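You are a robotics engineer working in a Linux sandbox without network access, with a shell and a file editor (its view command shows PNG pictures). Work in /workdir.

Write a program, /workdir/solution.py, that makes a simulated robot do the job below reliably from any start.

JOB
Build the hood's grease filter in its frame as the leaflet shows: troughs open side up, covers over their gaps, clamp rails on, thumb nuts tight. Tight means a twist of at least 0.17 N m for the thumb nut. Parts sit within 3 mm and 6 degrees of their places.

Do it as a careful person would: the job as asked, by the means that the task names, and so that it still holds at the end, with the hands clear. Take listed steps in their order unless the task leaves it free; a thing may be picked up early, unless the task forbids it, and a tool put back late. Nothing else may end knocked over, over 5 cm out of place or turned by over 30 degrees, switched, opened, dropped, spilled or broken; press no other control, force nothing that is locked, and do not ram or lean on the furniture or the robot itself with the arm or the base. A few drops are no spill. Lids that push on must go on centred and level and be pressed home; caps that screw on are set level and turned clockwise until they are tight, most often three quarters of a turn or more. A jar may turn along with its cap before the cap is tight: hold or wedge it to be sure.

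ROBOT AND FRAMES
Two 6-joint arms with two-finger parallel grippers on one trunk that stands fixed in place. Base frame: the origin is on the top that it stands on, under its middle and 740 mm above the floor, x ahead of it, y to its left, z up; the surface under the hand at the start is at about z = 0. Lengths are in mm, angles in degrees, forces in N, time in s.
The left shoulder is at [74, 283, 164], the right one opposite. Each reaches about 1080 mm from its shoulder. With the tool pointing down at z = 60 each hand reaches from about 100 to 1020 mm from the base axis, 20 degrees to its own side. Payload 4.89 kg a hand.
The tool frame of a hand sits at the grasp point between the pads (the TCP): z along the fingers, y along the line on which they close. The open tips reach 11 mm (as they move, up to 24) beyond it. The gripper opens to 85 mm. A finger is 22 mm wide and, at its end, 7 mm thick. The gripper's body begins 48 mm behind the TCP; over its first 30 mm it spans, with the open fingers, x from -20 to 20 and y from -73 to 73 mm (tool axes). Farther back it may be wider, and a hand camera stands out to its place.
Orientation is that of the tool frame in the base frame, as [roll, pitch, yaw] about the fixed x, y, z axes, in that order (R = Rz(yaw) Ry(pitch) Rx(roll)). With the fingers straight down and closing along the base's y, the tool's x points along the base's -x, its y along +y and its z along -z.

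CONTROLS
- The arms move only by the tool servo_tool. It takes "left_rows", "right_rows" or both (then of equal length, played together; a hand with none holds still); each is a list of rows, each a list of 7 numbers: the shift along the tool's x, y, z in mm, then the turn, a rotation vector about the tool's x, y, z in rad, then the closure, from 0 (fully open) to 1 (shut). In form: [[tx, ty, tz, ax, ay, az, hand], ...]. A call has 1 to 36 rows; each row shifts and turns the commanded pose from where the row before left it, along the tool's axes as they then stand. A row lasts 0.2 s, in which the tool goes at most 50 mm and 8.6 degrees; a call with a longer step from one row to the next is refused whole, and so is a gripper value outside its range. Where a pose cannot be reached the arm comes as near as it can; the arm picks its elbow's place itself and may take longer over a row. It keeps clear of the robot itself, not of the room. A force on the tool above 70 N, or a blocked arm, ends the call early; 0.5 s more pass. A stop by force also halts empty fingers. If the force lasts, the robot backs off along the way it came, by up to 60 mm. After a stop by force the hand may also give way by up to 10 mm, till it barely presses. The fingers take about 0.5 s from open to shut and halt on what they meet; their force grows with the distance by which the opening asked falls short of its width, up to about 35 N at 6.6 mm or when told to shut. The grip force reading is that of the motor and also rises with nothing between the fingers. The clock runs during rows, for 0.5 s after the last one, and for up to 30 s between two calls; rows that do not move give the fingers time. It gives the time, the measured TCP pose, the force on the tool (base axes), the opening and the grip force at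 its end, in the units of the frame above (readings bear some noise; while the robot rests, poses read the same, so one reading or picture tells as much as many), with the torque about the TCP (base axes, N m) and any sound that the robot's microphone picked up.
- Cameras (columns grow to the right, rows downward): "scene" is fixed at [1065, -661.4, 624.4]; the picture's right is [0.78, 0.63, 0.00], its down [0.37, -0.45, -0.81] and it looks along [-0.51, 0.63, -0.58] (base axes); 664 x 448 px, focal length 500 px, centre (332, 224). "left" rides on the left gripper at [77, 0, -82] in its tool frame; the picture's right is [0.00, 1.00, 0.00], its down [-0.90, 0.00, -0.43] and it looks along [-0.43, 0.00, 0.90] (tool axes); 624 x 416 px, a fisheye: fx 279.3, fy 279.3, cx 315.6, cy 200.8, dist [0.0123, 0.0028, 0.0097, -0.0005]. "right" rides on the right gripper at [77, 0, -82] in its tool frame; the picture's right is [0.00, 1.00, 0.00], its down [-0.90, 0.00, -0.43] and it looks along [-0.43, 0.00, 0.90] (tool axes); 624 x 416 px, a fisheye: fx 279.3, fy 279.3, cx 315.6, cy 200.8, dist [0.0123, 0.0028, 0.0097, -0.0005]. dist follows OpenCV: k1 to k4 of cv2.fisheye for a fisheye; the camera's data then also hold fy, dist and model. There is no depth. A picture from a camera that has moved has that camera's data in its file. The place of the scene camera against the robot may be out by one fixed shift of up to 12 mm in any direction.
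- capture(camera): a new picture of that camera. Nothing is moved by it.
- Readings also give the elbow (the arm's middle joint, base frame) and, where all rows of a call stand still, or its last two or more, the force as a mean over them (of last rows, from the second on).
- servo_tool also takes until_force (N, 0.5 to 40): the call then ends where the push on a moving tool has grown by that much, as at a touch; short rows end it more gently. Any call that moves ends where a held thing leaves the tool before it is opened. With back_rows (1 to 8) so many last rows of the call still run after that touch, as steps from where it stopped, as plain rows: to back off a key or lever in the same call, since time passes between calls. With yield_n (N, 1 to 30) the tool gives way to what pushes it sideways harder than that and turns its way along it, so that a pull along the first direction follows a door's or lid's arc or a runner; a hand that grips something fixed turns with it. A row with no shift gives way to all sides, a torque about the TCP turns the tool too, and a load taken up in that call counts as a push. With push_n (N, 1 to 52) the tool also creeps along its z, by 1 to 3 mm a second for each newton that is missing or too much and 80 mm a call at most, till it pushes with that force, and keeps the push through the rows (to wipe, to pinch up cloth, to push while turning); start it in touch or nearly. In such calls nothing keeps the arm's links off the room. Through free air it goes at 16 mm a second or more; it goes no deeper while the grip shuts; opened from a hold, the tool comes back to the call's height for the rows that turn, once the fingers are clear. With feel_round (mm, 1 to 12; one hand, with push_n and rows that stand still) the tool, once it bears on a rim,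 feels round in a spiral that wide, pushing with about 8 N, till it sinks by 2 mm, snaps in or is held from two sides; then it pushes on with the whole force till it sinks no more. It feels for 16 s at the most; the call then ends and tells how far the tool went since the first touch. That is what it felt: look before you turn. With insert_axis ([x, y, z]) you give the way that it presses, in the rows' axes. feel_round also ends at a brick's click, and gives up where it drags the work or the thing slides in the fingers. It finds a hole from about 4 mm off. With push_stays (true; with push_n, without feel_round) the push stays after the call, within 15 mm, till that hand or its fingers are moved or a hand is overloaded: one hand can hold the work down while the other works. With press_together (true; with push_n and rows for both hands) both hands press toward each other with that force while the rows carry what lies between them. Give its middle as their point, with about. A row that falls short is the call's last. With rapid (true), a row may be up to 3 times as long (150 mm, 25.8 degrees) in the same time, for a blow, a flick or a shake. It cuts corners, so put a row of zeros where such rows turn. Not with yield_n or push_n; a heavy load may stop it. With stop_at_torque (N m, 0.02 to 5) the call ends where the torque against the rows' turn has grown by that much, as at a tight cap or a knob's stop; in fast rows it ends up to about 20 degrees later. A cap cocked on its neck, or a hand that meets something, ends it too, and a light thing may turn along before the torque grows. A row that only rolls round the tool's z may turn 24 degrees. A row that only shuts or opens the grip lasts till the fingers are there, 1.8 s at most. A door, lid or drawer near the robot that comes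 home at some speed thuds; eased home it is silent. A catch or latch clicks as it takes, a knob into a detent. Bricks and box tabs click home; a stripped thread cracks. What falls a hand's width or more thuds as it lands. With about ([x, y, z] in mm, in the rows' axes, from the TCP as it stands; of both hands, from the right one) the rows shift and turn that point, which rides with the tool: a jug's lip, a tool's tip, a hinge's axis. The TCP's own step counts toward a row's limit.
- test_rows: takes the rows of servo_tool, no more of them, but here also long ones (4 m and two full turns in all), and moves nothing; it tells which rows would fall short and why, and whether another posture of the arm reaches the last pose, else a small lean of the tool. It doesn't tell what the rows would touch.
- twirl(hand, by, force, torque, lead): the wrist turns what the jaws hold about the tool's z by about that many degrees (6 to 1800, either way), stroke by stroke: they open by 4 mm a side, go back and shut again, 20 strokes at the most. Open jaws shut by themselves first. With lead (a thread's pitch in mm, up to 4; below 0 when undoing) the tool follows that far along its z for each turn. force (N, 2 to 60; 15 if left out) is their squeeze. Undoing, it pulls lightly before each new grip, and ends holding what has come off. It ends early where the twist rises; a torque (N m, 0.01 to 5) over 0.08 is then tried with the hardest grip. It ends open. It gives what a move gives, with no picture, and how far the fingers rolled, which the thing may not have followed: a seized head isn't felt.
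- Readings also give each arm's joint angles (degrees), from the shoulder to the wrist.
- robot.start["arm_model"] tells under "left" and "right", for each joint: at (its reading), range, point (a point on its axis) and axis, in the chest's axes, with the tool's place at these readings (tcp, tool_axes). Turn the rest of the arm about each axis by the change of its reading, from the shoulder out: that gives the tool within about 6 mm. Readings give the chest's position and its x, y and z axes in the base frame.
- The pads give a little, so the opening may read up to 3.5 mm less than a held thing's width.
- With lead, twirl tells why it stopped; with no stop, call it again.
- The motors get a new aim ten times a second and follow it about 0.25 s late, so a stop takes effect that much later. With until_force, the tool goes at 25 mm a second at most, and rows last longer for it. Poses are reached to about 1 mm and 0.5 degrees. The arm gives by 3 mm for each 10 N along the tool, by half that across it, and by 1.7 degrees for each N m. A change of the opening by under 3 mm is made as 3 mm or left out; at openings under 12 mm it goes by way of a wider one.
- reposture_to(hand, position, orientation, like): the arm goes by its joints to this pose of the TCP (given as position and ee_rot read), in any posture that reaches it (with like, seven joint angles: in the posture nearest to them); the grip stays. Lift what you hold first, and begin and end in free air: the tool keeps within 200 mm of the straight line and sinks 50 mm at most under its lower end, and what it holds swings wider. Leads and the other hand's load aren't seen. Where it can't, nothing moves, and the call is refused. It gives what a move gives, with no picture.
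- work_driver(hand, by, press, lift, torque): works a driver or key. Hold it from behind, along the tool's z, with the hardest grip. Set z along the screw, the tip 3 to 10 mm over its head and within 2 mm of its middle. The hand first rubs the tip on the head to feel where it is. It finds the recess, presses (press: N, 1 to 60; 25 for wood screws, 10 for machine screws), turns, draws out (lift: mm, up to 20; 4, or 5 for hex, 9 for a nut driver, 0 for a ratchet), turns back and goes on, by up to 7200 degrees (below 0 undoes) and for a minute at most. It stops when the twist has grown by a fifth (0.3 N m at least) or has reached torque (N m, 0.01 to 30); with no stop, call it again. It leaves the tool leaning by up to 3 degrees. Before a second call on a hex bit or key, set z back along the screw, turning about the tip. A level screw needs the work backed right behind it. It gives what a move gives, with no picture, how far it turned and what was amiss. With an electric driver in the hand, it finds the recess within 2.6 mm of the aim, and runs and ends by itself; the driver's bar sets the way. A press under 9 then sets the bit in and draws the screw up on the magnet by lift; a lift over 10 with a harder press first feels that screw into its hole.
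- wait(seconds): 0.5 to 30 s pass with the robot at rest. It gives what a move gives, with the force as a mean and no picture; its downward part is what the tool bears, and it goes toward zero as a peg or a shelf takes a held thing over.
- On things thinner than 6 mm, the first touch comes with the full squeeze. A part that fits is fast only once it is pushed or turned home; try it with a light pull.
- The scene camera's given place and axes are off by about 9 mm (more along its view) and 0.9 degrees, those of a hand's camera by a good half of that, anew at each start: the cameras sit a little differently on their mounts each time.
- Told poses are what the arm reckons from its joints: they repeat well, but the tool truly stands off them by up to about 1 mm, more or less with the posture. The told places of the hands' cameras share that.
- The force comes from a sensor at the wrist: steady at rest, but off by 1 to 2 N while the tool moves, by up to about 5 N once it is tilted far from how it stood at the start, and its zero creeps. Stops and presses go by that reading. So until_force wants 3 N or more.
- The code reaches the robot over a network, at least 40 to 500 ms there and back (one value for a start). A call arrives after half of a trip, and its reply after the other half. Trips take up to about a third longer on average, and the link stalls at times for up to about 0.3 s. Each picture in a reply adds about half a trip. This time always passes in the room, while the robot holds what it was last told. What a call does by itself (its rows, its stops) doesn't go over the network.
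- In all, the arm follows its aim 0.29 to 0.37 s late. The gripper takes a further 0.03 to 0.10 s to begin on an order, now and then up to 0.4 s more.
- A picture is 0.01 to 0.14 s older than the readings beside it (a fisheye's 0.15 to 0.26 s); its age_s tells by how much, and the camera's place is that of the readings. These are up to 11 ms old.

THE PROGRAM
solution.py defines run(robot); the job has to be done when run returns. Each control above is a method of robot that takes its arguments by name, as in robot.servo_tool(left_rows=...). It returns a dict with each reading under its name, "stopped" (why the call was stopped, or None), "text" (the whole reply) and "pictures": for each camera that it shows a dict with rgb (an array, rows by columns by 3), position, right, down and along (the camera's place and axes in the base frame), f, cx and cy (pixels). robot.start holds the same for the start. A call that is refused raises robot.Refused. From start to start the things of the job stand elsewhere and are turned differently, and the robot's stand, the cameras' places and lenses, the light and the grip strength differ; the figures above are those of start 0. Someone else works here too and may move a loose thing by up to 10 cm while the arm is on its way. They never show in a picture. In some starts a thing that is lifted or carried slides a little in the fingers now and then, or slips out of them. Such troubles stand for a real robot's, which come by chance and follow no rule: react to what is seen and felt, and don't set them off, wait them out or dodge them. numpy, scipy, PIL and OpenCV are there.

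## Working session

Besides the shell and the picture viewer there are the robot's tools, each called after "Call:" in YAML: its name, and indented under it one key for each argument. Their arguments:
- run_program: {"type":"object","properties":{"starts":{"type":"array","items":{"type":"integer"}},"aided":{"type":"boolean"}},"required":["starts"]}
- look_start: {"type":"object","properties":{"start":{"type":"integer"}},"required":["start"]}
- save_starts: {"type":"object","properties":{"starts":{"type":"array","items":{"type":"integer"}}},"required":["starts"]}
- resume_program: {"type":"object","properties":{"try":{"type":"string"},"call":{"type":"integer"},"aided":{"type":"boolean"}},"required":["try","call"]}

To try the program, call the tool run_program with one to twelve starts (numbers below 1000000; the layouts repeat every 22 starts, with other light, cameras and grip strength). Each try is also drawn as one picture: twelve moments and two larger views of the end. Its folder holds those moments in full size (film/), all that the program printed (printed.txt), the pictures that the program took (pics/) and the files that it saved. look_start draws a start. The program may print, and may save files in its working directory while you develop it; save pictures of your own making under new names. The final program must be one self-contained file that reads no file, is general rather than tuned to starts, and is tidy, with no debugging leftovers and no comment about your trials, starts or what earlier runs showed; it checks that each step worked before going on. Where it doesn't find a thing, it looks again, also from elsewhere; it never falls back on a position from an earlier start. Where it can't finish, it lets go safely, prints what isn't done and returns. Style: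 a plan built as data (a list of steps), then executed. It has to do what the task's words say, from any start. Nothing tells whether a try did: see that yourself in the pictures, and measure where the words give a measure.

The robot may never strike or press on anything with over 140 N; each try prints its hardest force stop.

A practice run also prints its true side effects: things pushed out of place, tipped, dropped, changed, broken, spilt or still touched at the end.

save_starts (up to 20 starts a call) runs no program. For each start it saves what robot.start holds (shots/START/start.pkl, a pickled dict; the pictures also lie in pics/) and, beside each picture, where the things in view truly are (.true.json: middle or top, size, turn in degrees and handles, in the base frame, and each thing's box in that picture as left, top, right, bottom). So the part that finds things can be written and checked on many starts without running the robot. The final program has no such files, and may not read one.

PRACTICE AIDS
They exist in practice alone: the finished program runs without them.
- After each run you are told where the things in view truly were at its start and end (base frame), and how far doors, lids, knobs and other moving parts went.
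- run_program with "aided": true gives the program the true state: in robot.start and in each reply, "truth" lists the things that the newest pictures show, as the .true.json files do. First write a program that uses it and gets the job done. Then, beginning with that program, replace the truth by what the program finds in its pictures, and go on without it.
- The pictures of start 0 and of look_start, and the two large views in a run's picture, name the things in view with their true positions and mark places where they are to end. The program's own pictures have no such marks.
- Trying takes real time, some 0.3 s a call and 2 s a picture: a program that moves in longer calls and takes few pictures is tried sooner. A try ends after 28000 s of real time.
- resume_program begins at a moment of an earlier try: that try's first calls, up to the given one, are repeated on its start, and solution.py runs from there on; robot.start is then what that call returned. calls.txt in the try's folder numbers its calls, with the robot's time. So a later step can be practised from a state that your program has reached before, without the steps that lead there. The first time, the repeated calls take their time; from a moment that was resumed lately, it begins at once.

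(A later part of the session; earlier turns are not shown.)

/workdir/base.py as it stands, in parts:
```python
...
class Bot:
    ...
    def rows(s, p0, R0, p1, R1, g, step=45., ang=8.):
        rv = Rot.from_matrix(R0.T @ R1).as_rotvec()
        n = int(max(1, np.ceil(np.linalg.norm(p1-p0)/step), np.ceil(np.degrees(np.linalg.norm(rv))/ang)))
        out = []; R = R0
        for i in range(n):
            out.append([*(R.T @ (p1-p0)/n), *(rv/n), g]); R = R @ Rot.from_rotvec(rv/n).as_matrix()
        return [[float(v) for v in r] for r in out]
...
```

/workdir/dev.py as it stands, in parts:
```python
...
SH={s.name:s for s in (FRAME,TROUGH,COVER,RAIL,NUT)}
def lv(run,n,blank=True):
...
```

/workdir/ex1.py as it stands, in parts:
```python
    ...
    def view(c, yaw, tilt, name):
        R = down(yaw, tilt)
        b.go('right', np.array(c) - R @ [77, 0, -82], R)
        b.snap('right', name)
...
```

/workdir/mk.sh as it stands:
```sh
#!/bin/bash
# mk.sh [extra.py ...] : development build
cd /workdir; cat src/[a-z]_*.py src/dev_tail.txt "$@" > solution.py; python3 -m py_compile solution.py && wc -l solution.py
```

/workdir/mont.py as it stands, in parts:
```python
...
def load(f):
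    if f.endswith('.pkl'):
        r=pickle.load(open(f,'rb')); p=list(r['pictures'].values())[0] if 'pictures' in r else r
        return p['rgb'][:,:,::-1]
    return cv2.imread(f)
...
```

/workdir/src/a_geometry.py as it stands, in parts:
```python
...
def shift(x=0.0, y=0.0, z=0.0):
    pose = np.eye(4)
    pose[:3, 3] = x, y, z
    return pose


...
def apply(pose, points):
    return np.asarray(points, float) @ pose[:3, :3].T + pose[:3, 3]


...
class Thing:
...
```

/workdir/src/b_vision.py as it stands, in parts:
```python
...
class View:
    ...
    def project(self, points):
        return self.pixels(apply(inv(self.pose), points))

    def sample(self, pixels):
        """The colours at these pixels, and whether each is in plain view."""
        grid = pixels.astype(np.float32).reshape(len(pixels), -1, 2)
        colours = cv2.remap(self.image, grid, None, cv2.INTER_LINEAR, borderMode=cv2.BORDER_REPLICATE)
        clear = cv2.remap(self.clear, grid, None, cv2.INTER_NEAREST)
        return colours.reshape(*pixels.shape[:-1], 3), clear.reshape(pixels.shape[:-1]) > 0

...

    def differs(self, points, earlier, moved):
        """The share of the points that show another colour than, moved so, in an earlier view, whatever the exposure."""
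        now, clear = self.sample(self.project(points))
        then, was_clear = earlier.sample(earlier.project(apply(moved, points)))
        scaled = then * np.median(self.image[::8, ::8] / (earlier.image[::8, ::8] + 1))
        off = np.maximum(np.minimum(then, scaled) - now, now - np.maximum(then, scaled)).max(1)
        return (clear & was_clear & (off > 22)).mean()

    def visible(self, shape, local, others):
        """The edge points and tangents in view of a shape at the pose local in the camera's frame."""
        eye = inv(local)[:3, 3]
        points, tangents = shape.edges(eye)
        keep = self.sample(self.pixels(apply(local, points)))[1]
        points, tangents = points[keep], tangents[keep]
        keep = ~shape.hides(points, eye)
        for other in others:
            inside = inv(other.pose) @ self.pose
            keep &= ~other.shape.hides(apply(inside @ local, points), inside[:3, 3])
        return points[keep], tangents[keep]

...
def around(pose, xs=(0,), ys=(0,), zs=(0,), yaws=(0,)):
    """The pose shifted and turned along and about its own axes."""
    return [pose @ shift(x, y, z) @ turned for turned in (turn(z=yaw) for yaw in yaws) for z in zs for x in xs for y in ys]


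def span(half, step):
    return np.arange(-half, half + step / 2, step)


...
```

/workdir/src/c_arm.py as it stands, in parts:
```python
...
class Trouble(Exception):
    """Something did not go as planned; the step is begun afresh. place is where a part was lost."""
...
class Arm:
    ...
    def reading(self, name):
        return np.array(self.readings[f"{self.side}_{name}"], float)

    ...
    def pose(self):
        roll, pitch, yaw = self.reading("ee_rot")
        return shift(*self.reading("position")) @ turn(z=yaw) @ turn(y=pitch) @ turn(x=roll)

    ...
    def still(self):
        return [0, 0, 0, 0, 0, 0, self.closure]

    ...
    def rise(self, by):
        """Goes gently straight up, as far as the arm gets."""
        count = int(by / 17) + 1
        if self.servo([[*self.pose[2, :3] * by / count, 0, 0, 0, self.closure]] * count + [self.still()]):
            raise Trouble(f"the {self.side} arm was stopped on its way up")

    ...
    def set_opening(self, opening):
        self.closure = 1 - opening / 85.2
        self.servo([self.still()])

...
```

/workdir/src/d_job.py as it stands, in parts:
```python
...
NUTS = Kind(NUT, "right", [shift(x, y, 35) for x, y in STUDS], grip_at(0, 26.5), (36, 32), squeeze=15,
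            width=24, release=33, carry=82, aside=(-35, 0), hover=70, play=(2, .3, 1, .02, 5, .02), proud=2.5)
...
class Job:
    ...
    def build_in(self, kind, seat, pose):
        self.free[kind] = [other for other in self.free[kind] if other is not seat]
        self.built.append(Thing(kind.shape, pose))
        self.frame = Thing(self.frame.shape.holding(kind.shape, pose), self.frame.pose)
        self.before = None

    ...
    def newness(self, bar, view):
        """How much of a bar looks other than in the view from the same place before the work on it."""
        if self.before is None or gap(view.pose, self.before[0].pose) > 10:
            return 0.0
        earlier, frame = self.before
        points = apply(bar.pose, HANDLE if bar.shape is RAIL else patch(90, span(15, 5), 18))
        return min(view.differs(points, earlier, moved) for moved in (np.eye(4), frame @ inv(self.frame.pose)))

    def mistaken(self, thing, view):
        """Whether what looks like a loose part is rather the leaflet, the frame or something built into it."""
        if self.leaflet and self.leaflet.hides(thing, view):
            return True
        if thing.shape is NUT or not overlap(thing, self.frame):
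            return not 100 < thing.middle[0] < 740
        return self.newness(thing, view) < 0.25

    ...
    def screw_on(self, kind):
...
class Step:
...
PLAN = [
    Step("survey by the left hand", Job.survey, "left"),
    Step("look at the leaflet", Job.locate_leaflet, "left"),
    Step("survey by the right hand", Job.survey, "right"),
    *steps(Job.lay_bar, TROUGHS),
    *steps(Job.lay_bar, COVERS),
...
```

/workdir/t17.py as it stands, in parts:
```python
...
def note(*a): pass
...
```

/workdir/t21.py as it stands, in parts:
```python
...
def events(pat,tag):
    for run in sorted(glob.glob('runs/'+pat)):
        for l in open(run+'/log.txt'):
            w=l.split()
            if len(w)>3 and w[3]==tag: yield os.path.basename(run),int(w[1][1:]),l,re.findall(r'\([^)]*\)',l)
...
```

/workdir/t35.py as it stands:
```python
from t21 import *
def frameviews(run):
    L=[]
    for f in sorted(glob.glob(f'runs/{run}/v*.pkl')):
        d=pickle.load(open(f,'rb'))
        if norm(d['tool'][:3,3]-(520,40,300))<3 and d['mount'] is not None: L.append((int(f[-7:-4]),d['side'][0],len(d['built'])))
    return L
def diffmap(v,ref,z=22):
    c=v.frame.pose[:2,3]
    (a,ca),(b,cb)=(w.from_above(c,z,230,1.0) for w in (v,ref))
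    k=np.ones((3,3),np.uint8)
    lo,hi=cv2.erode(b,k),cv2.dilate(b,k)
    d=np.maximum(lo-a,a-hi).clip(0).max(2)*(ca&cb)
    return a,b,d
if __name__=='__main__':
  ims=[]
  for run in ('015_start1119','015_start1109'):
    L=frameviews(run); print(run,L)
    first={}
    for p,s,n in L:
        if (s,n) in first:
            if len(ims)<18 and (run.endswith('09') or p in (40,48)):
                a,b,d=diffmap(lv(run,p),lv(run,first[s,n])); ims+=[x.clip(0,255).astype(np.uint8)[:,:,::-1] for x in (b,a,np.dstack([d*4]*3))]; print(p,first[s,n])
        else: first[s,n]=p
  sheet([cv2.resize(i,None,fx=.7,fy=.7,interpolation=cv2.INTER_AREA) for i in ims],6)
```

```bash
cd /workdir && cat > ed.py <<'E'
def edit(p,pairs):
    p='/workdir/src/'+p; s=open(p).read()
    for a,b in pairs:
        assert s.count(a)==1,(s.count(a),a)
        s=s.replace(a,b)
    open(p,'w').write(s)
E
python3 - <<'E'
from ed import edit
s=open('src/b_vision.py').read()
old=s[s.index("    def differs("):s.index("    def visible(")]
edit('b_vision.py',[(old,'''    def differs(self, points, earlier, moves):
        """The share of the points whose colour has changed since an earlier view, by whichever of these moves."""
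        now, clear = self.sample(self.project(points))
        then, was_clear = earlier.sample(earlier.project(np.array([apply(move, points) for move in moves])))
        exposed = then * np.median(self.image[::8, ::8] / (earlier.image[::8, ::8] + 1))
        off = np.maximum(np.minimum(then, exposed) - now, now - np.maximum(then, exposed)).max(2)
        return (clear & was_clear & (off > 22)).mean(1).min()

''')])
edit('d_job.py',[("""        return min(view.differs(points, earlier, moved) for moved in (np.eye(4), frame @ inv(self.frame.pose)))
""","""        return view.differs(points, earlier, [np.eye(4)] + around(frame @ inv(self.frame.pose), span(4, 1), span(4, 1)))
""")])
E
python3 t40.py '015_*'; cat > t41.py <<'E'
from t35 import *
from t7 import r
for run in sorted(glob.glob('runs/015_*')):
    run=os.path.basename(run); L=frameviews(run); s=''
    for (p,sa,n),(q,sb,m) in zip(L,L[1:]):
        if sa!=sb or m>n+1 or m>9: continue
        b,v=lv(run,p),lv(run,q); j=Job(r); j.frame=v.frame; j.before=(b,b.frame.pose)
        sh=[j.newness(Thing(SH[nm],v.frame.pose@ps),v) for nm,ps in v.d['built']]
        if m>n: s+=' %s%.2f'%(v.d['built'][-1][0][:2],sh[-1])
        else: s+=' same%.2f'%max(sh,default=0)
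    print(run[9:],s)
E
python3 t41.py
```

```text
1103 9 trough [ 509. -300.  300.] ['0.98', '0.93', '0.91', '0.86'] FALSE [([478.0, -291.0, 15.0], np.float64(0.5), 0.0)] miss []
1103 34 cover [510. 300. 298.] ['1.00', '1.00', '0.99'] FALSE [([405.0, 284.0, 15.0], np.float64(0.66), 0.0)] miss []
1106 43 cover [519.  39. 300.] [] FALSE [([568.0, 261.0, 16.0], np.float64(0.73), np.float64(0.0)), ([495.0, -139.0, 21.0], np.float64(0.53), np.float64(0.0))] miss [[505.0, 315.0, 17.0], [378.0, 346.0, 17.0]]
1109 84 rail [450. 300. 300.] ['0.65'] FALSE [] miss []
1109 88 rail [510. 300. 301.] ['0.64'] FALSE [] miss []
1109 90 rail [450. 299. 300.] ['0.65'] FALSE [] miss []
1114 34 cover [509. 299. 301.] ['1.00', '0.99', '0.99'] FALSE [([444.0, 196.0, 17.0], np.float64(0.61), 0.0)] miss []
1116 9 trough [ 508. -300.  299.] ['0.99', '0.95', '0.92', '0.90'] FALSE [([474.0, -293.0, 12.0], np.float64(0.45), 0.0)] miss []
1119 9 trough [ 509. -300.  300.] ['0.94', '0.89', '0.88', '0.87', '0.66'] FALSE [] miss []
1119 64 cover [520.  40. 300.] [] FALSE [([505.0, 2.0, 33.0], np.float64(0.87), np.float64(0.27))] miss [[505.0, 315.0, 17.0], [439.0, 315.0, 17.0], [372.0, 315.0, 17.0]]
1119 72 cover [520.  40. 300.] [] FALSE [([530.0, 0.0, 27.0], np.float64(0.98), np.float64(0.3)), ([509.0, -5.0, 12.0], np.float64(0.88), np.float64(0.26))] miss [[505.0, 315.0, 17.0], [439.0, 315.0, 17.0], [372.0, 315.0, 17.0]]
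Counter({'good': 118, 'false': 9})
1100  tr0.84 tr0.84 tr0.82 co0.67 co0.69 co0.64 cl1.00
1103  tr0.79 tr0.76 tr0.83 co0.57 co0.69 co0.52 cl0.00
1105  tr0.78 tr0.87 tr0.81 co0.70 co0.62 co0.71 cl1.00
1106  tr0.72 tr0.80 tr0.82 co0.48 same0.01 co0.54 co0.63 cl0.00
1109  tr0.82 tr0.81 same0.00 same0.00 tr0.80 same0.07 same0.01 co0.71 co0.57 co0.67 cl1.00 same0.04 same0.06 same0.03
1110  tr0.84 tr0.85 tr0.82 co0.69 co0.62 co0.69 cl1.00
1111  tr0.74 tr0.74 tr0.84 same0.02 co0.70 co0.64 co0.70 cl1.00
1112  tr0.78 tr0.81 tr0.80 co0.73 co0.60 co0.60 cl1.00
1114  tr0.78 tr0.79 tr0.79 co0.66 co0.68 co0.63 cl1.00
1116  tr0.71 tr0.76 same0.00 tr0.78 co0.55 co0.60 co0.72 cl0.00
1118  tr0.77 tr0.80 tr0.83 same0.02 co0.70 co0.51 co0.69 cl1.00
1119  tr0.82 tr0.81 tr0.81 same0.00 same0.00 same0.04 same0.00 same0.13 same0.00 same0.00 same0.00 same0.00
```

```bash
cd /workdir && sed -i 's/self.newness(thing, view) < 0.25/self.newness(thing, view) < 0.35/' src/d_job.py && grep -H -B3 "has left" runs/0*/log.txt | cut -c1-230 | sed 's/runs\///; s/\/log.txt//' | grep -v "^--" | grep -v " pre " | cut -c1-220; echo; grep -H " held " runs/015*/log.txt | python3 -c "
import sys,re
for l in sys.stdin:
    m=[float(x) for x in re.findall(r'-?\d+\.?\d*',l[l.index('('):])]
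    if abs(m[0])>2.5 or abs(m[2])>1.5 or abs(m[5])>1.5: print(l.strip()[5:140])"; cat x_catch.py
```

```text
011_start91-c25 p9 t46 grip 0.45 40.00
011_start91-c27 p9 t49   stop: stopped in row 4 (right hand): the held thing left the tool; the commanded pose is now the measured one
011_start91:c27 p9 t49 TROUBLE the trough has left the right hand
013_start115-c366 p80 t694 grip 0.24 24.70
013_start115-c367 p80 t696   stop: stopped in row 3 (right hand): the held thing left the tool; the commanded pose is now the measured one
013_start115:c367 p80 t696 TROUBLE the thumb nut has left the right hand
013_start118-c642 p105 t1043 grip 0.75 24.30
013_start118-c643 p105 t1045   stop: stopped in row 3 (right hand): the held thing left the tool; the commanded pose is now the measured one
013_start118:c643 p105 t1045 TROUBLE the thumb nut has left the right hand
013_start121-c96 p24 t170 grip 1.23 40.00
013_start121-c98 p24 t174   stop: stopped in row 7 (right hand): the held thing left the tool; the commanded pose is now the measured one
013_start121:c98 p24 t174 TROUBLE the trough has left the right hand
013_start125-c470 p103 t805 grip 0.46 24.50
013_start125-c472 p103 t808   stop: stopped in row 4 (right hand): the held thing left the tool; the commanded pose is now the measured one
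013_start125:c472 p103 t808 TROUBLE the thumb nut has left the right hand
013_start125-c513 p112 t870 grip 0.68 24.80
013_start125-c515 p112 t875   stop: stopped in row 14 (right hand): the held thing left the tool; the commanded pose is now the measured one
013_start125:c515 p112 t875 TROUBLE the thumb nut has left the right hand
013_start131-c505 p110 t797 grip 0.54 23.50
013_start131-c507 p110 t801   stop: stopped in row 10 (right hand): the held thing left the tool; the commanded pose is now the measured one
013_start131:c507 p110 t801 TROUBLE the thumb nut has left the right hand
015_start1109-c79 p23 t135 grip 0.57 40.10
015_start1109-c81 p23 t137   stop: stopped in row 5 (right hand): the held thing left the tool; the commanded pose is now the measured one
015_start1109:c81 p23 t137 TROUBLE the trough has left the right hand
015_start1109-c169 p50 t286 grip 0.79 40.10
015_start1109-c171 p50 t289   stop: stopped in row 5 (left hand): the held thing left the tool; the commanded pose is now the measured one
015_start1109:c171 p50 t289 TROUBLE the cover has left the left hand
015_start1119-c133 p38 t238 grip 0.48 39.90
015_start1119-c134 p38 t240   stop: stopped in row 3 (left hand): the held thing left the tool; the commanded pose is now the measured one
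015_start1119:c134 p38 t240 TROUBLE the cover has left the left hand

015_start1105/log.txt:c110 p32 t204 held fit[0.83 1.00 0.84] (0.0 -0.1 -3.1 y0.1 r-0.1 p-0.9)
015_start1105/log.txt:c132 p39 t248 held fit[0.81 1.00 0.86] (-0.3 1.1 0.0 y-0.5 r-0.0 p2.8)
015_start1105/log.txt:c165 p47 t304 held fit[1.00 1.00 1.00] (0.8 -0.1 0.0 y-0.0 r0.0 p-3.5)
015_start1105/log.txt:c428 p91 t812 held fit[1.00 0.90 0.91] (-0.4 -0.5 0.3 y0.0 r0.0 p2.0)
015_start1105/log.txt:c519 p100 t979 held fit[1.00 0.98 0.98] (-0.5 -0.2 0.2 y0.0 r0.0 p3.1)
015_start1106/log.txt:c165 p47 t298 held fit[0.98 1.00 0.99] (0.7 -0.2 0.0 y-0.3 r-0.0 p1.6)
_set_in = Job.set_in
_DONE = set()
def _catch(self, arm, kind, seat, rest):
    global RETRIES
    if kind is TROUGHS and len(self.built) == 1 and not _DONE:
        _DONE.add(1); keep = RETRIES
        d = 2.6 if int(self.frame.pose[1, 3] // 10) % 2 else -2.6
        RETRIES = [(d, 0)]; note("INJECT", d)
        try: _set_in(self, arm, kind, seat, rest)
        except Trouble as t:
            if "does not go" not in str(t): raise
            arm.feel_towards(shift(z=-13) @ arm.pose)
        finally: RETRIES = keep
    else: _set_in(self, arm, kind, seat, rest)
Job.set_in = _catchTraceback (most recent call last):
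  File "<string>", line 5, in <module>
    if abs(m[0])>2.5 or abs(m[2])>1.5 or abs(m[5])>1.5: print(l.strip()[5:140])
           ~^^^
IndexError: list index out of range
```

```bash
cd /workdir && cat > x_drop.py <<'E'

_RNG, _DROPS = {}, {}
_set_in0, _servo0 = Job.set_in, Arm.servo
_ARMED = [None]
def _set_in(self, arm, kind, seat, rest):
    if not _RNG:
        g = _RNG["g"] = np.random.default_rng(int(self.frame.pose[0, 3] * 100) + SEED)
        for n in [g.integers(0, 4), g.integers(4, 7), g.integers(4, 7), g.integers(7, 9), 9, 10]:
            _DROPS[int(n)] = g.uniform(0.3, 1.0)
        note("DROPS", _DROPS)
    _ARMED[0] = _DROPS.pop(len(self.built), None)
    _set_in0(self, arm, kind, seat, rest)
def _servo(self, rows, **options):
    if _ARMED[0] is None or not self.load:
        return _servo0(self, rows, **options)
    f, _ARMED[0] = _ARMED[0], None
    n = min(len(rows) - 1, int(round(2 + f * (len(rows) - 4))))
    name, wide, self.load = self.load.shape.name, 1 - (self.load.width + 9) / 85.2, None
    _servo0(self, rows[:n - 1] + [r[:6] + [wide] for r in rows[n - 1:n + 1]])
    _servo0(self, [self.still()])
    note("INJECT", name, f, self.pose, inv(_STATE["job"].frame.pose) @ self.pose)
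    raise Trouble(f"the {name} has left the {self.side} hand", self.reading("position"))
Job.set_in, Arm.servo = _set_in, _servo
def _tighten(self, arm, seat, turned):
    arm.set_opening(NUTS.release); arm.rise(30)
    self.build_in(NUTS, seat, seat @ shift(z=6)); raise _Skip()
class _Skip(BaseException): pass
def _screw(job, kind):
    try: Job.screw_on(job, kind)
    except _Skip: pass
Job.tighten = _tighten
PLAN[-4:] = [Step("thumb nut 1", _screw, NUTS), Step("thumb nut 2", _screw, NUTS)]
SEED = 1
CAP, REAL_CAP = 1100, 7500
E
./mk.sh x_drop.py
```

```text
1695 solution.py
```

Call:
run_program:
  starts: [1101,1102,1104,1107,1108,1113,1115,1117,1120,1121,1141,1125]
  aided: true

```text
start 1101: the program ran to its end; ended at 1102 s after 638 calls; force stops 1, the hardest at 85 N; side effects: none; picture: runs/017_start1101/film.png
truly, at the start (base frame, mm): filter frame middle [501.0, 8.0, 24.0], turned 91.0 degrees; baffle trough middle [574.0, -277.0, 17.0], turned 91.0 degrees; baffle trough middle [508.0, -279.0, 17.0], turned 91.0 degrees; baffle trough middle [442.0, -280.0, 17.0], turned 91.0 degrees; baffle trough middle [376.0, -282.0, 17.0], turned 91.0 degrees; baffle cover middle [505.0, 315.0, 17.0], turned 90.0 degrees; baffle cover middle [439.0, 315.0, 17.0], turned 90.0 degrees; baffle cover middle [373.0, 315.0, 17.0], turned 90.0 degrees; clamp rail middle [646.0, 298.0, 26.0], turned -82.0 degrees; clamp rail middle [571.0, 315.0, 26.0], turned 90.0 degrees; thumb nut middle [638.0, -239.0, 16.0], turned -37.0 degrees; thumb nut middle [648.0, -456.0, 8.0], turned -14.0 degrees; thumb nut middle [671.0, -111.0, 8.0], turned 158.0 degrees; thumb nut middle [583.0, -447.0, 8.0], turned 79.0 degrees; trough board middle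 [508.0, -279.0, 4.0], turned 91.0 degrees; cover board middle [505.0, 315.0, 4.0], turned 90.0 degrees
truly, at the end (base frame, mm): filter frame middle [534.0, 127.0, 24.0], turned 108.0 degrees; baffle trough middle [447.0, 99.0, 12.0], turned 108.0 degrees; baffle trough middle [562.0, 136.0, 12.0], turned -72.0 degrees; baffle trough middle [619.0, 154.0, 12.0], turned 108.0 degrees; baffle trough middle [505.0, 117.0, 12.0], turned 108.0 degrees; baffle cover middle [540.0, 357.0, 31.0], turned 94.0 degrees; baffle cover middle [590.0, 145.0, 23.0], turned 108.0 degrees; baffle cover middle [502.0, 155.0, 37.0], turned 102.0 degrees; clamp rail middle [606.0, 418.0, 26.0], turned -70.0 degrees; clamp rail middle [492.0, 421.0, 26.0], turned 89.0 degrees; thumb nut middle [638.0, -239.0, 16.0], turned -37.0 degrees; thumb nut middle [648.0, -456.0, 8.0], turned -14.0 degrees; thumb nut middle [671.0, -111.0, 8.0], turned 158.0 degrees; thumb nut middle [583.0, -447.0, 8.0], turned 79.0 degrees; cover board middle [470.0, 406.0, 4.0], turned 104.0 degrees; orange work t-shirt middle [338.0, 618.0, 44.0], its own corners (two of the hem, then the upper outer ends) [[330.0, 712.0, 3.0], [356.0, 608.0, 2.0], [209.0, 699.0, 12.0], [397.0, 687.0, 1.0]], the middle of its top edge [306.0, 508.0, 5.0], 12% lying open
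trough 2: the trough has left the right hand
trough 3: no trough lies where one was seen
cover 1: the cover has left the left hand
cover 2: the left arm fell short of [501.  57.  45.]: stopped in row 2 (left hand): the force on the tool passed its limit at 85 N (the readings are from after the stop); the commanded pose is now the measured one
cover 2: no cover lies where one was seen
cover 2: no cover lies where one was seen
cover 2: no cover lies where one was seen
cover 2: no cover lies where one was seen
clamp rail 1: the left arm fell short of [486. 238.  85.]: None
clamp rail 1: the clamp rail does not go into its seat
clamp rail 1: the clamp rail does not go into its seat
clamp rail 1: the clamp rail does not go into its seat
clamp rail 1: the clamp rail does not go into its seat

start 1102: the program ran to its end; ended at 836 s after 515 calls; force stops 0; side effects: none; picture: runs/017_start1102/film.png
truly, at the start (base frame, mm): filter frame middle [470.0, 10.0, 24.0], turned 89.0 degrees; baffle trough middle [572.0, -285.0, 17.0], turned 87.0 degrees; baffle trough middle [506.0, -282.0, 17.0], turned 87.0 degrees; baffle trough middle [440.0, -279.0, 17.0], turned 87.0 degrees; baffle trough middle [375.0, -276.0, 17.0], turned 87.0 degrees; baffle cover middle [509.0, 319.0, 17.0], turned 90.0 degrees; baffle cover middle [443.0, 319.0, 17.0], turned 90.0 degrees; baffle cover middle [377.0, 319.0, 17.0], turned 90.0 degrees; clamp rail middle [641.0, 318.0, 26.0], turned 90.0 degrees; clamp rail middle [575.0, 319.0, 26.0], turned 90.0 degrees; thumb nut middle [524.0, -493.0, 8.0], turned -1.0 degrees; thumb nut middle [594.0, -504.0, 8.0], turned 54.0 degrees; thumb nut middle [659.0, 20.0, 8.0], turned -1.0 degrees; thumb nut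 middle [692.0, -351.0, 8.0], turned 31.0 degrees; cover board middle [509.0, 319.0, 4.0], turned 90.0 degrees; trough board middle [506.0, -282.0, 4.0], turned 87.0 degrees
truly, at the end (base frame, mm): filter frame middle [470.0, 10.0, 24.0], turned 89.0 degrees; baffle trough middle [440.0, 11.0, 12.0], turned 89.0 degrees; baffle trough middle [381.0, 12.0, 12.0], turned 89.0 degrees; baffle trough middle [561.0, 8.0, 12.0], turned 89.0 degrees; baffle trough middle [500.0, 10.0, 12.0], turned 88.0 degrees; baffle cover middle [410.0, 11.0, 23.0], turned -91.0 degrees; baffle cover middle [470.0, 10.0, 23.0], turned -91.0 degrees; baffle cover middle [529.0, 8.0, 23.0], turned -91.0 degrees; clamp rail middle [473.0, 131.0, 50.0], turned -1.0 degrees; clamp rail middle [467.0, -111.0, 50.0], turned -1.0 degrees; thumb nut middle [524.0, -493.0, 8.0], turned -1.0 degrees; thumb nut middle [594.0, -504.0, 8.0], turned 54.0 degrees; thumb nut middle [562.0, -113.0, 49.0], turned -36.0 degrees; thumb nut middle [372.0, -109.0, 49.0], turned 99.0 degrees
trough 2: the trough has left the right hand
cover 2: the cover has left the left hand
cover 2: the cover is not where it was
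cover 3: the cover has left the left hand
clamp rail 2: the clamp rail has left the left hand
clamp rail 2: no clamp rail lies where one was seen
thumb nut 1: the thumb nut has left the right hand
thumb nut 2: the thumb nut has left the right hand

start 1104: the program ran to its end; ended at 691 s after 337 calls; force stops 0; side effects: none; picture: runs/017_start1104/film.png
truly, at the start (base frame, mm): filter frame middle [487.0, 7.0, 24.0], turned 95.0 degrees; baffle trough middle [571.0, -295.0, 17.0], turned 90.0 degrees; baffle trough middle [505.0, -295.0, 17.0], turned 90.0 degrees; baffle trough middle [439.0, -295.0, 17.0], turned 90.0 degrees; baffle trough middle [373.0, -295.0, 17.0], turned 90.0 degrees; baffle cover middle [505.0, 315.0, 17.0], turned 90.0 degrees; baffle cover middle [439.0, 315.0, 17.0], turned 90.0 degrees; baffle cover middle [373.0, 315.0, 17.0], turned 90.0 degrees; clamp rail middle [660.0, 386.0, 26.0], turned -96.0 degrees; clamp rail middle [571.0, 315.0, 26.0], turned 90.0 degrees; thumb nut middle [674.0, -128.0, 8.0], turned 65.0 degrees; thumb nut middle [641.0, -265.0, 16.0], turned -138.0 degrees; thumb nut middle [433.0, -429.0, 8.0], turned -19.0 degrees; thumb nut middle [612.0, -456.0, 8.0], turned 108.0 degrees; trough board middle [505.0, -295.0, 4.0], turned 90.0 degrees; cover board middle [505.0, 315.0, 4.0], turned 90.0 degrees
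truly, at the end (base frame, mm): filter frame middle [487.0, 7.0, 24.0], turned 95.0 degrees; baffle trough middle [457.0, 4.0, 12.0], turned 95.0 degrees; baffle trough middle [518.0, 10.0, 12.0], turned -85.0 degrees; baffle trough middle [578.0, 14.0, 12.0], turned -85.0 degrees; baffle trough middle [398.0, -1.0, 12.0], turned 95.0 degrees; baffle cover middle [546.0, 11.0, 23.0], turned 95.0 degrees; baffle cover middle [480.0, 102.0, 58.0], turned -48.0 degrees; baffle cover middle [471.0, 28.0, 30.0], turned 88.0 degrees; clamp rail middle [660.0, 386.0, 26.0], turned -96.0 degrees; clamp rail middle [571.0, 315.0, 26.0], turned 90.0 degrees; thumb nut middle [674.0, -128.0, 8.0], turned 65.0 degrees; thumb nut middle [641.0, -265.0, 16.0], turned -138.0 degrees; thumb nut middle [433.0, -429.0, 8.0], turned -19.0 degrees; thumb nut middle [612.0, -456.0, 8.0], turned 108.0 degrees
trough 1: the trough has left the right hand
trough 4: the trough is not where it was
cover 1: the cover has left the left hand
cover 2: the cover has left the left hand
cover 2: no cover lies where one was seen
cover 2: the cover is not where it was
cover 2: no cover lies where one was seen
cover 2: no cover lies where one was seen
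cover 2: no cover lies where one was seen
cover 2: no cover lies where one was seen
cover 2: no cover lies where one was seen
cover 2: no cover lies where one was seen
cover 2: no cover lies where one was seen
Not done: cover 2, cover 3, clamp rail 1, clamp rail 2, second look at the leaflet, thumb nut 1, thumb nut 2

start 1107: the program ran to its end; ended at 912 s after 465 calls; force stops 0; side effects: none; picture: runs/017_start1107/film.png
truly, at the start (base frame, mm): filter frame middle [522.0, 12.0, 24.0], turned 93.0 degrees; baffle trough middle [572.0, -299.0, 17.0], turned 95.0 degrees; baffle trough middle [506.0, -304.0, 17.0], turned 95.0 degrees; baffle trough middle [440.0, -310.0, 17.0], turned 95.0 degrees; baffle trough middle [375.0, -315.0, 17.0], turned 95.0 degrees; baffle cover middle [507.0, 315.0, 17.0], turned 92.0 degrees; baffle cover middle [441.0, 313.0, 17.0], turned 92.0 degrees; baffle cover middle [375.0, 311.0, 17.0], turned 92.0 degrees; clamp rail middle [639.0, 319.0, 26.0], turned 92.0 degrees; clamp rail middle [573.0, 317.0, 26.0], turned 92.0 degrees; thumb nut middle [699.0, -57.0, 8.0], turned -9.0 degrees; thumb nut middle [671.0, -295.0, 16.0], turned 91.0 degrees; thumb nut middle [638.0, -222.0, 16.0], turned 161.0 degrees; thumb nut middle [674.0, -393.0, 16.0], turned -31.0 degrees; trough board middle [506.0, -304.0, 4.0], turned 95.0 degrees; cover board middle [507.0, 315.0, 4.0], turned 92.0 degrees
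truly, at the end (base frame, mm): filter frame middle [522.0, 12.0, 24.0], turned 93.0 degrees; baffle trough middle [432.0, 7.0, 12.0], turned 93.0 degrees; baffle trough middle [492.0, 10.0, 12.0], turned 93.0 degrees; baffle trough middle [553.0, 13.0, 12.0], turned 93.0 degrees; baffle trough middle [612.0, 17.0, 12.0], turned 93.0 degrees; baffle cover middle [462.0, 9.0, 23.0], turned -87.0 degrees; baffle cover middle [522.0, 12.0, 23.0], turned 93.0 degrees; baffle cover middle [582.0, 15.0, 23.0], turned 93.0 degrees; clamp rail middle [516.0, 132.0, 50.0], turned 3.0 degrees; clamp rail middle [530.0, -108.0, 50.0], turned -177.0 degrees; thumb nut middle [434.0, -114.0, 49.0], turned -73.0 degrees; thumb nut middle [671.0, -295.0, 16.0], turned 91.0 degrees; thumb nut middle [624.0, -104.0, 49.0], turned -2.0 degrees; thumb nut middle [674.0, -393.0, 16.0], turned -31.0 degrees
trough 4: the trough has left the right hand
trough 4: no trough lies where one was seen
cover 1: the cover is not where it was
cover 1: the cover has left the left hand
cover 2: no cover lies where one was seen
cover 2: the cover is not well in the fingers
cover 2: no cover lies where one was seen
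cover 3: the cover has left the left hand
clamp rail 1: the clamp rail has left the left hand
thumb nut 1: the thumb nut has left the right hand
thumb nut 2: the thumb nut has left the right hand

start 1108: the program ran to its end; ended at 682 s after 395 calls; force stops 0; side effects: none; picture: runs/017_start1108/film.png
truly, at the start (base frame, mm): filter frame middle [466.0, 96.0, 24.0], turned 89.0 degrees; baffle trough middle [571.0, -195.0, 17.0], turned 90.0 degrees; baffle trough middle [505.0, -195.0, 17.0], turned 90.0 degrees; baffle trough middle [439.0, -195.0, 17.0], turned 90.0 degrees; baffle trough middle [373.0, -195.0, 17.0], turned 90.0 degrees; baffle cover middle [504.0, 426.0, 17.0], turned 99.0 degrees; baffle cover middle [439.0, 416.0, 17.0], turned 99.0 degrees; baffle cover middle [374.0, 405.0, 17.0], turned 99.0 degrees; clamp rail middle [634.0, 448.0, 26.0], turned 99.0 degrees; clamp rail middle [569.0, 437.0, 26.0], turned 99.0 degrees; thumb nut middle [645.0, 22.0, 8.0], turned 149.0 degrees; thumb nut middle [470.0, -328.0, 11.0], turned -79.0 degrees; thumb nut middle [693.0, -255.0, 8.0], turned 10.0 degrees; thumb nut middle [682.0, 183.0, 8.0], turned -177.0 degrees; leaflet middle [177.0, 117.0, 133.0], turned 89.0 degrees; trough board middle [505.0, -195.0, 4.0], turned 90.0 degrees
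truly, at the end (base frame, mm): filter frame middle [466.0, 96.0, 24.0], turned 89.0 degrees; baffle trough middle [376.0, 98.0, 12.0], turned 89.0 degrees; baffle trough middle [436.0, 97.0, 12.0], turned 89.0 degrees; baffle trough middle [555.0, 95.0, 12.0], turned 89.0 degrees; baffle trough middle [496.0, 97.0, 12.0], turned 89.0 degrees; baffle cover middle [405.0, 97.0, 23.0], turned -91.0 degrees; baffle cover middle [465.0, 96.0, 23.0], turned 89.0 degrees; baffle cover middle [525.0, 95.0, 23.0], turned 89.0 degrees; clamp rail middle [504.0, 105.0, 58.0], turned -118.0 degrees; clamp rail middle [467.0, 217.0, 50.0], turned -1.0 degrees; thumb nut middle [645.0, 22.0, 8.0], turned 149.0 degrees; thumb nut middle [470.0, -328.0, 11.0], turned -80.0 degrees; thumb nut middle [693.0, -255.0, 8.0], turned 10.0 degrees; thumb nut middle [682.0, 183.0, 8.0], turned -177.0 degrees
trough 3: the trough has left the right hand
cover 2: the cover has left the left hand
cover 3: no cover lies where one was seen
clamp rail 2: the clamp rail has left the left hand
clamp rail 2: no clamp rail is to be seen
clamp rail 2: no clamp rail is to be seen
clamp rail 2: no clamp rail is to be seen
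clamp rail 2: no clamp rail is to be seen
clamp rail 2: no clamp rail is to be seen
clamp rail 2: no clamp rail is to be seen
clamp rail 2: no clamp rail is to be seen
clamp rail 2: no clamp rail is to be seen
clamp rail 2: no clamp rail is to be seen
Not done: clamp rail 2, second look at the leaflet, thumb nut 1, thumb nut 2

start 1113: the program ran to its end; ended at 1050 s after 519 calls; force stops 0; side effects: none; picture: runs/017_start1113/film.png
truly, at the start (base frame, mm): filter frame middle [480.0, 3.0, 24.0], turned 88.0 degrees; baffle trough middle [571.0, -295.0, 17.0], turned 90.0 degrees; baffle trough middle [505.0, -295.0, 17.0], turned 90.0 degrees; baffle trough middle [439.0, -270.0, 17.0], turned -85.0 degrees; baffle trough middle [373.0, -295.0, 17.0], turned 90.0 degrees; baffle cover middle [505.0, 306.0, 17.0], turned 91.0 degrees; baffle cover middle [439.0, 305.0, 17.0], turned 91.0 degrees; baffle cover middle [373.0, 304.0, 17.0], turned 91.0 degrees; clamp rail middle [668.0, 322.0, 26.0], turned -100.0 degrees; clamp rail middle [571.0, 306.0, 26.0], turned 91.0 degrees; thumb nut middle [692.0, -355.0, 8.0], turned 51.0 degrees; thumb nut middle [684.0, -214.0, 8.0], turned -111.0 degrees; thumb nut middle [662.0, -35.0, 8.0], turned 37.0 degrees; thumb nut middle [538.0, -490.0, 8.0], turned 135.0 degrees; cover board middle [505.0, 306.0, 4.0], turned 91.0 degrees; trough board middle [505.0, -295.0, 4.0], turned 90.0 degrees
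truly, at the end (base frame, mm): filter frame middle [477.0, 3.0, 24.0], turned 88.0 degrees; baffle trough middle [387.0, 7.0, 12.0], turned 87.0 degrees; baffle trough middle [507.0, 2.0, 12.0], turned 87.0 degrees; baffle trough middle [567.0, -1.0, 12.0], turned -93.0 degrees; baffle trough middle [448.0, 4.0, 12.0], turned 88.0 degrees; baffle cover middle [418.0, 6.0, 23.0], turned -92.0 degrees; baffle cover middle [477.0, 2.0, 23.0], turned -93.0 degrees; baffle cover middle [537.0, 0.0, 23.0], turned -93.0 degrees; clamp rail middle [473.0, -118.0, 50.0], turned 178.0 degrees; clamp rail middle [483.0, 123.0, 50.0], turned -2.0 degrees; thumb nut middle [377.0, -114.0, 49.0], turned 40.0 degrees; thumb nut middle [567.0, -122.0, 49.0], turned 45.0 degrees; thumb nut middle [591.0, -76.0, 22.0], turned 155.0 degrees; thumb nut middle [538.0, -490.0, 8.0], turned 135.0 degrees
trough 2: the trough has left the right hand
trough 2: no trough lies where one was seen
cover 1: the cover has left the left hand
cover 2: no cover lies where one was seen
cover 3: the cover has left the left hand
clamp rail 2: the clamp rail has left the left hand
thumb nut 1: the thumb nut has left the right hand
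thumb nut 1: the thumb nut is not well in the fingers
thumb nut 1: the thumb nut is not well in the fingers
thumb nut 1: the thumb nut is not well in the fingers
thumb nut 2: the thumb nut has left the right hand

start 1115: the program ran to its end; ended at 728 s after 416 calls; force stops 0; side effects: none; picture: runs/017_start1115/film.png
truly, at the start (base frame, mm): filter frame middle [472.0, 46.0, 24.0], turned -91.0 degrees; baffle trough middle [571.0, -245.0, 17.0], turned 90.0 degrees; baffle trough middle [505.0, -245.0, 17.0], turned 90.0 degrees; baffle trough middle [439.0, -245.0, 17.0], turned 90.0 degrees; baffle trough middle [373.0, -245.0, 17.0], turned 90.0 degrees; baffle cover middle [509.0, 366.0, 17.0], turned 91.0 degrees; baffle cover middle [443.0, 365.0, 17.0], turned 91.0 degrees; baffle cover middle [377.0, 364.0, 17.0], turned 91.0 degrees; clamp rail middle [693.0, 311.0, 22.0], turned -90.0 degrees; clamp rail middle [575.0, 367.0, 26.0], turned 91.0 degrees; thumb nut middle [388.0, -389.0, 8.0], turned 106.0 degrees; thumb nut middle [643.0, -409.0, 8.0], turned -98.0 degrees; thumb nut middle [651.0, 8.0, 8.0], turned -7.0 degrees; thumb nut middle [564.0, -431.0, 8.0], turned -134.0 degrees; cover board middle [509.0, 366.0, 4.0], turned 91.0 degrees; trough board middle [505.0, -245.0, 4.0], turned 90.0 degrees
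truly, at the end (base frame, mm): filter frame middle [471.0, 46.0, 24.0], turned -90.0 degrees; baffle trough middle [442.0, 46.0, 12.0], turned 90.0 degrees; baffle trough middle [501.0, 46.0, 12.0], turned 90.0 degrees; baffle trough middle [382.0, 47.0, 12.0], turned 90.0 degrees; baffle trough middle [561.0, 45.0, 12.0], turned 90.0 degrees; baffle cover middle [530.0, 46.0, 23.0], turned 90.0 degrees; baffle cover middle [443.0, 365.0, 17.0], turned 91.0 degrees; baffle cover middle [440.0, 219.0, 40.0], turned 93.0 degrees; clamp rail middle [694.0, 311.0, 22.0], turned -90.0 degrees; clamp rail middle [575.0, 367.0, 26.0], turned 91.0 degrees; thumb nut middle [388.0, -389.0, 8.0], turned 106.0 degrees; thumb nut middle [643.0, -409.0, 8.0], turned -98.0 degrees; thumb nut middle [651.0, 8.0, 8.0], turned -7.0 degrees; thumb nut middle [564.0, -431.0, 8.0], turned -134.0 degrees
trough 1: the trough is not where it was
trough 1: the trough has left the right hand
trough 2: the trough does not go into its seat
cover 1: the cover has left the left hand
cover 2: no cover is to be seen
cover 2: no cover lies where one was seen
cover 2: no cover is to be seen
cover 2: no cover lies where one was seen
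cover 2: no cover lies where one was seen
cover 2: no cover is to be seen
cover 2: no cover lies where one was seen
cover 2: no cover is to be seen
cover 2: no cover is to be seen
cover 2: no cover is to be seen
Not done: cover 2, cover 3, clamp rail 1, clamp rail 2, second look at the leaflet, thumb nut 1, thumb nut 2

start 1117: the program ran to its end; ended at 1102 s after 525 calls; force stops 0; side effects: none; picture: runs/017_start1117/film.png
truly, at the start (base frame, mm): filter frame middle [469.0, -2.0, 24.0], turned 86.0 degrees; baffle trough middle [571.0, -295.0, 17.0], turned 90.0 degrees; baffle trough middle [505.0, -295.0, 17.0], turned 90.0 degrees; baffle trough middle [439.0, -295.0, 17.0], turned 90.0 degrees; baffle trough middle [373.0, -295.0, 17.0], turned 90.0 degrees; baffle cover middle [506.0, 333.0, 17.0], turned 89.0 degrees; baffle cover middle [440.0, 334.0, 17.0], turned 89.0 degrees; baffle cover middle [375.0, 385.0, 17.0], turned -86.0 degrees; clamp rail middle [638.0, 331.0, 26.0], turned 89.0 degrees; clamp rail middle [572.0, 332.0, 26.0], turned 89.0 degrees; thumb nut middle [621.0, -222.0, 16.0], turned -125.0 degrees; thumb nut middle [374.0, -459.0, 8.0], turned -67.0 degrees; thumb nut middle [689.0, -406.0, 8.0], turned 122.0 degrees; thumb nut middle [686.0, -94.0, 8.0], turned -144.0 degrees; trough board middle [505.0, -295.0, 4.0], turned 90.0 degrees; cover board middle [506.0, 333.0, 4.0], turned 89.0 degrees
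truly, at the end (base frame, mm): filter frame middle [469.0, -2.0, 24.0], turned 86.0 degrees; baffle trough middle [379.0, 5.0, 12.0], turned 85.0 degrees; baffle trough middle [440.0, 0.0, 12.0], turned 86.0 degrees; baffle trough middle [499.0, -5.0, 12.0], turned 85.0 degrees; baffle trough middle [559.0, -9.0, 12.0], turned 86.0 degrees; baffle cover middle [409.0, 2.0, 23.0], turned -95.0 degrees; baffle cover middle [528.0, -7.0, 23.0], turned -94.0 degrees; baffle cover middle [469.0, -2.0, 23.0], turned 85.0 degrees; clamp rail middle [479.0, 118.0, 50.0], turned 175.0 degrees; clamp rail middle [461.0, -122.0, 50.0], turned -5.0 degrees; thumb nut middle [621.0, -222.0, 16.0], turned -125.0 degrees; thumb nut middle [689.0, -406.0, 8.0], turned 122.0 degrees; thumb nut middle [617.0, -155.0, 8.0], turned -10.0 degrees; trough board middle [505.0, -295.0, 4.0], turned 90.0 degrees; leaflet middle [182.0, -11.0, 133.0], turned 89.0 degrees
trough 3: the trough has left the right hand
trough 4: the trough has left the right hand
cover 1: the cover has left the left hand
cover 1: the cover does not go into its seat
cover 3: no cover lies where one was seen
cover 3: the cover has left the left hand
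clamp rail 2: the clamp rail has left the left hand
thumb nut 1: the thumb nut has left the right hand
thumb nut 1: the thumb nut has left the right hand

start 1120: the simulator could not run this start; take another

start 1121: the program ran to its end; ended at 715 s after 369 calls; force stops 1, the hardest at 70 N; side effects: none; picture: runs/017_start1121/film.png
truly, at the start (base frame, mm): filter frame middle [454.0, -32.0, 24.0], turned 86.0 degrees; baffle trough middle [574.0, -354.0, 17.0], turned 86.0 degrees; baffle trough middle [509.0, -349.0, 17.0], turned 86.0 degrees; baffle trough middle [443.0, -345.0, 17.0], turned 86.0 degrees; baffle trough middle [369.0, -351.0, 17.0], turned -106.0 degrees; baffle cover middle [507.0, 278.0, 17.0], turned 86.0 degrees; baffle cover middle [441.0, 283.0, 17.0], turned 86.0 degrees; baffle cover middle [375.0, 287.0, 17.0], turned 86.0 degrees; clamp rail middle [638.0, 270.0, 26.0], turned 86.0 degrees; clamp rail middle [572.0, 274.0, 26.0], turned 86.0 degrees; thumb nut middle [628.0, -400.0, 16.0], turned 37.0 degrees; thumb nut middle [634.0, -185.0, 8.0], turned -7.0 degrees; thumb nut middle [668.0, -271.0, 16.0], turned -180.0 degrees; thumb nut middle [655.0, -78.0, 8.0], turned 154.0 degrees; cover board middle [507.0, 278.0, 4.0], turned 86.0 degrees; trough board middle [509.0, -349.0, 4.0], turned 86.0 degrees
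truly, at the end (base frame, mm): filter frame middle [455.0, -33.0, 24.0], turned 86.0 degrees; baffle trough middle [485.0, -34.0, 12.0], turned 87.0 degrees; baffle trough middle [365.0, -28.0, 12.0], turned 87.0 degrees; baffle trough middle [545.0, -39.0, 12.0], turned 87.0 degrees; baffle trough middle [425.0, -31.0, 12.0], turned -93.0 degrees; baffle cover middle [518.0, 52.0, 41.0], turned -98.0 degrees; baffle cover middle [478.0, 310.0, 17.0], turned 87.0 degrees; baffle cover middle [515.0, -37.0, 23.0], turned -94.0 degrees; clamp rail middle [638.0, 270.0, 26.0], turned 86.0 degrees; clamp rail middle [572.0, 274.0, 26.0], turned 86.0 degrees; thumb nut middle [628.0, -400.0, 16.0], turned 37.0 degrees; thumb nut middle [634.0, -185.0, 8.0], turned -7.0 degrees; thumb nut middle [668.0, -271.0, 16.0], turned -180.0 degrees; thumb nut middle [655.0, -78.0, 8.0], turned 154.0 degrees
trough 4: the trough has left the right hand
cover 1: the cover has left the left hand
cover 2: the cover has left the left hand
cover 2: the left arm fell short of [456. -10.  64.]: None
cover 2: the cover is not where it was
cover 2: the left arm fell short of [455. -10.  65.]: None
cover 2: the left arm fell short of [456.  -4.  57.]: None
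cover 2: the fingers met something on their way down to the cover
cover 2: the fingers met something on their way down to the cover
cover 2: no cover lies where one was seen
cover 2: no cover lies where one was seen
cover 2: the left arm fell short of [413. 130.  46.]: stopped in row 6 (left hand): the force on the tool passed its limit at 70 N (the readings are from after the stop); the commanded pose is now the measured one
Not done: cover 2, cover 3, clamp rail 1, clamp rail 2, second look at the leaflet, thumb nut 1, thumb nut 2

start 1141: the program ran to its end; ended at 753 s after 368 calls; force stops 0; side effects: none; picture: runs/017_start1141/film.png
truly, at the start (base frame, mm): filter frame middle [449.0, 7.0, 24.0], turned 85.0 degrees; baffle trough middle [571.0, -295.0, 17.0], turned 90.0 degrees; baffle trough middle [509.0, -328.0, 17.0], turned 87.0 degrees; baffle trough middle [439.0, -295.0, 17.0], turned 90.0 degrees; baffle trough middle [373.0, -295.0, 17.0], turned 90.0 degrees; baffle cover middle [505.0, 315.0, 17.0], turned 90.0 degrees; baffle cover middle [439.0, 315.0, 17.0], turned 90.0 degrees; baffle cover middle [373.0, 315.0, 17.0], turned 90.0 degrees; clamp rail middle [637.0, 315.0, 26.0], turned 90.0 degrees; clamp rail middle [571.0, 315.0, 26.0], turned 90.0 degrees; thumb nut middle [681.0, -389.0, 10.0], turned 100.0 degrees; thumb nut middle [644.0, -82.0, 8.0], turned 76.0 degrees; thumb nut middle [629.0, -333.0, 16.0], turned 35.0 degrees; thumb nut middle [653.0, -452.0, 8.0], turned -24.0 degrees; trough board middle [505.0, -295.0, 4.0], turned 90.0 degrees; cover board middle [505.0, 315.0, 4.0], turned 90.0 degrees
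truly, at the end (base frame, mm): filter frame middle [449.0, 7.0, 24.0], turned 85.0 degrees; baffle trough middle [359.0, 15.0, 12.0], turned 85.0 degrees; baffle trough middle [419.0, 11.0, 12.0], turned 85.0 degrees; baffle trough middle [539.0, 0.0, 12.0], turned 85.0 degrees; baffle trough middle [479.0, 5.0, 12.0], turned 85.0 degrees; baffle cover middle [448.0, 7.0, 23.0], turned -95.0 degrees; baffle cover middle [410.0, 101.0, 41.0], turned -69.0 degrees; baffle cover middle [508.0, 2.0, 23.0], turned -95.0 degrees; clamp rail middle [637.0, 315.0, 26.0], turned 90.0 degrees; clamp rail middle [571.0, 315.0, 26.0], turned 90.0 degrees; thumb nut middle [681.0, -389.0, 10.0], turned 100.0 degrees; thumb nut middle [644.0, -82.0, 8.0], turned 76.0 degrees; thumb nut middle [629.0, -333.0, 16.0], turned 35.0 degrees; thumb nut middle [653.0, -452.0, 8.0], turned -24.0 degrees
trough 2: the trough has left the right hand
cover 2: no cover lies where one was seen
cover 2: the cover has left the left hand
cover 2: the cover is not where it was
cover 3: the cover has left the left hand
cover 3: no cover lies where one was seen
cover 3: no cover lies where one was seen
cover 3: no cover lies where one was seen
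cover 3: no cover lies where one was seen
cover 3: no cover lies where one was seen
cover 3: no cover lies where one was seen
cover 3: no cover lies where one was seen
cover 3: no cover lies where one was seen
cover 3: no cover lies where one was seen
Not done: cover 3, clamp rail 1, clamp rail 2, second look at the leaflet, thumb nut 1, thumb nut 2

start 1125: the program ran to its end; ended at 760 s after 426 calls; force stops 0; side effects: none; picture: runs/017_start1125/film.png
truly, at the start (base frame, mm): filter frame middle [450.0, -4.0, 24.0], turned 175.0 degrees; baffle trough middle [571.0, -295.0, 17.0], turned 90.0 degrees; baffle trough middle [505.0, -295.0, 17.0], turned 90.0 degrees; baffle trough middle [439.0, -295.0, 17.0], turned 90.0 degrees; baffle trough middle [373.0, -295.0, 17.0], turned 90.0 degrees; baffle cover middle [503.0, 308.0, 17.0], turned 91.0 degrees; baffle cover middle [437.0, 306.0, 17.0], turned 91.0 degrees; baffle cover middle [372.0, 283.0, 17.0], turned 92.0 degrees; clamp rail middle [646.0, 353.0, 26.0], turned -98.0 degrees; clamp rail middle [569.0, 310.0, 26.0], turned 91.0 degrees; thumb nut middle [534.0, -474.0, 8.0], turned -44.0 degrees; thumb nut middle [658.0, -313.0, 16.0], turned -130.0 degrees; thumb nut middle [614.0, -454.0, 8.0], turned -98.0 degrees; thumb nut middle [669.0, -179.0, 16.0], turned -92.0 degrees; trough board middle [505.0, -295.0, 4.0], turned 90.0 degrees; cover board middle [503.0, 308.0, 4.0], turned 91.0 degrees
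truly, at the end (base frame, mm): filter frame middle [450.0, -4.0, 24.0], turned 175.0 degrees; baffle trough middle [448.0, -34.0, 12.0], turned 175.0 degrees; baffle trough middle [454.0, 26.0, 12.0], turned 175.0 degrees; baffle trough middle [459.0, 86.0, 12.0], turned 175.0 degrees; baffle trough middle [442.0, -94.0, 12.0], turned 175.0 degrees; baffle cover middle [445.0, -64.0, 23.0], turned -5.0 degrees; baffle cover middle [451.0, -4.0, 23.0], turned 175.0 degrees; baffle cover middle [455.0, 56.0, 23.0], turned -5.0 degrees; clamp rail middle [570.0, -14.0, 50.0], turned -95.0 degrees; clamp rail middle [330.0, 6.0, 50.0], turned 85.0 degrees; thumb nut middle [534.0, -474.0, 8.0], turned -44.0 degrees; thumb nut middle [321.0, -88.0, 49.0], turned 149.0 degrees; thumb nut middle [614.0, -454.0, 8.0], turned -98.0 degrees; thumb nut middle [562.0, -109.0, 49.0], turned -155.0 degrees
trough 4: the trough has left the right hand
cover 2: the cover has left the left hand
cover 3: the cover has left the left hand
clamp rail 1: the clamp rail has left the left hand
thumb nut 1: the thumb nut has left the right hand
thumb nut 2: the thumb nut that was seen is tight already
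thumb nut 2: the thumb nut has left the right hand
```

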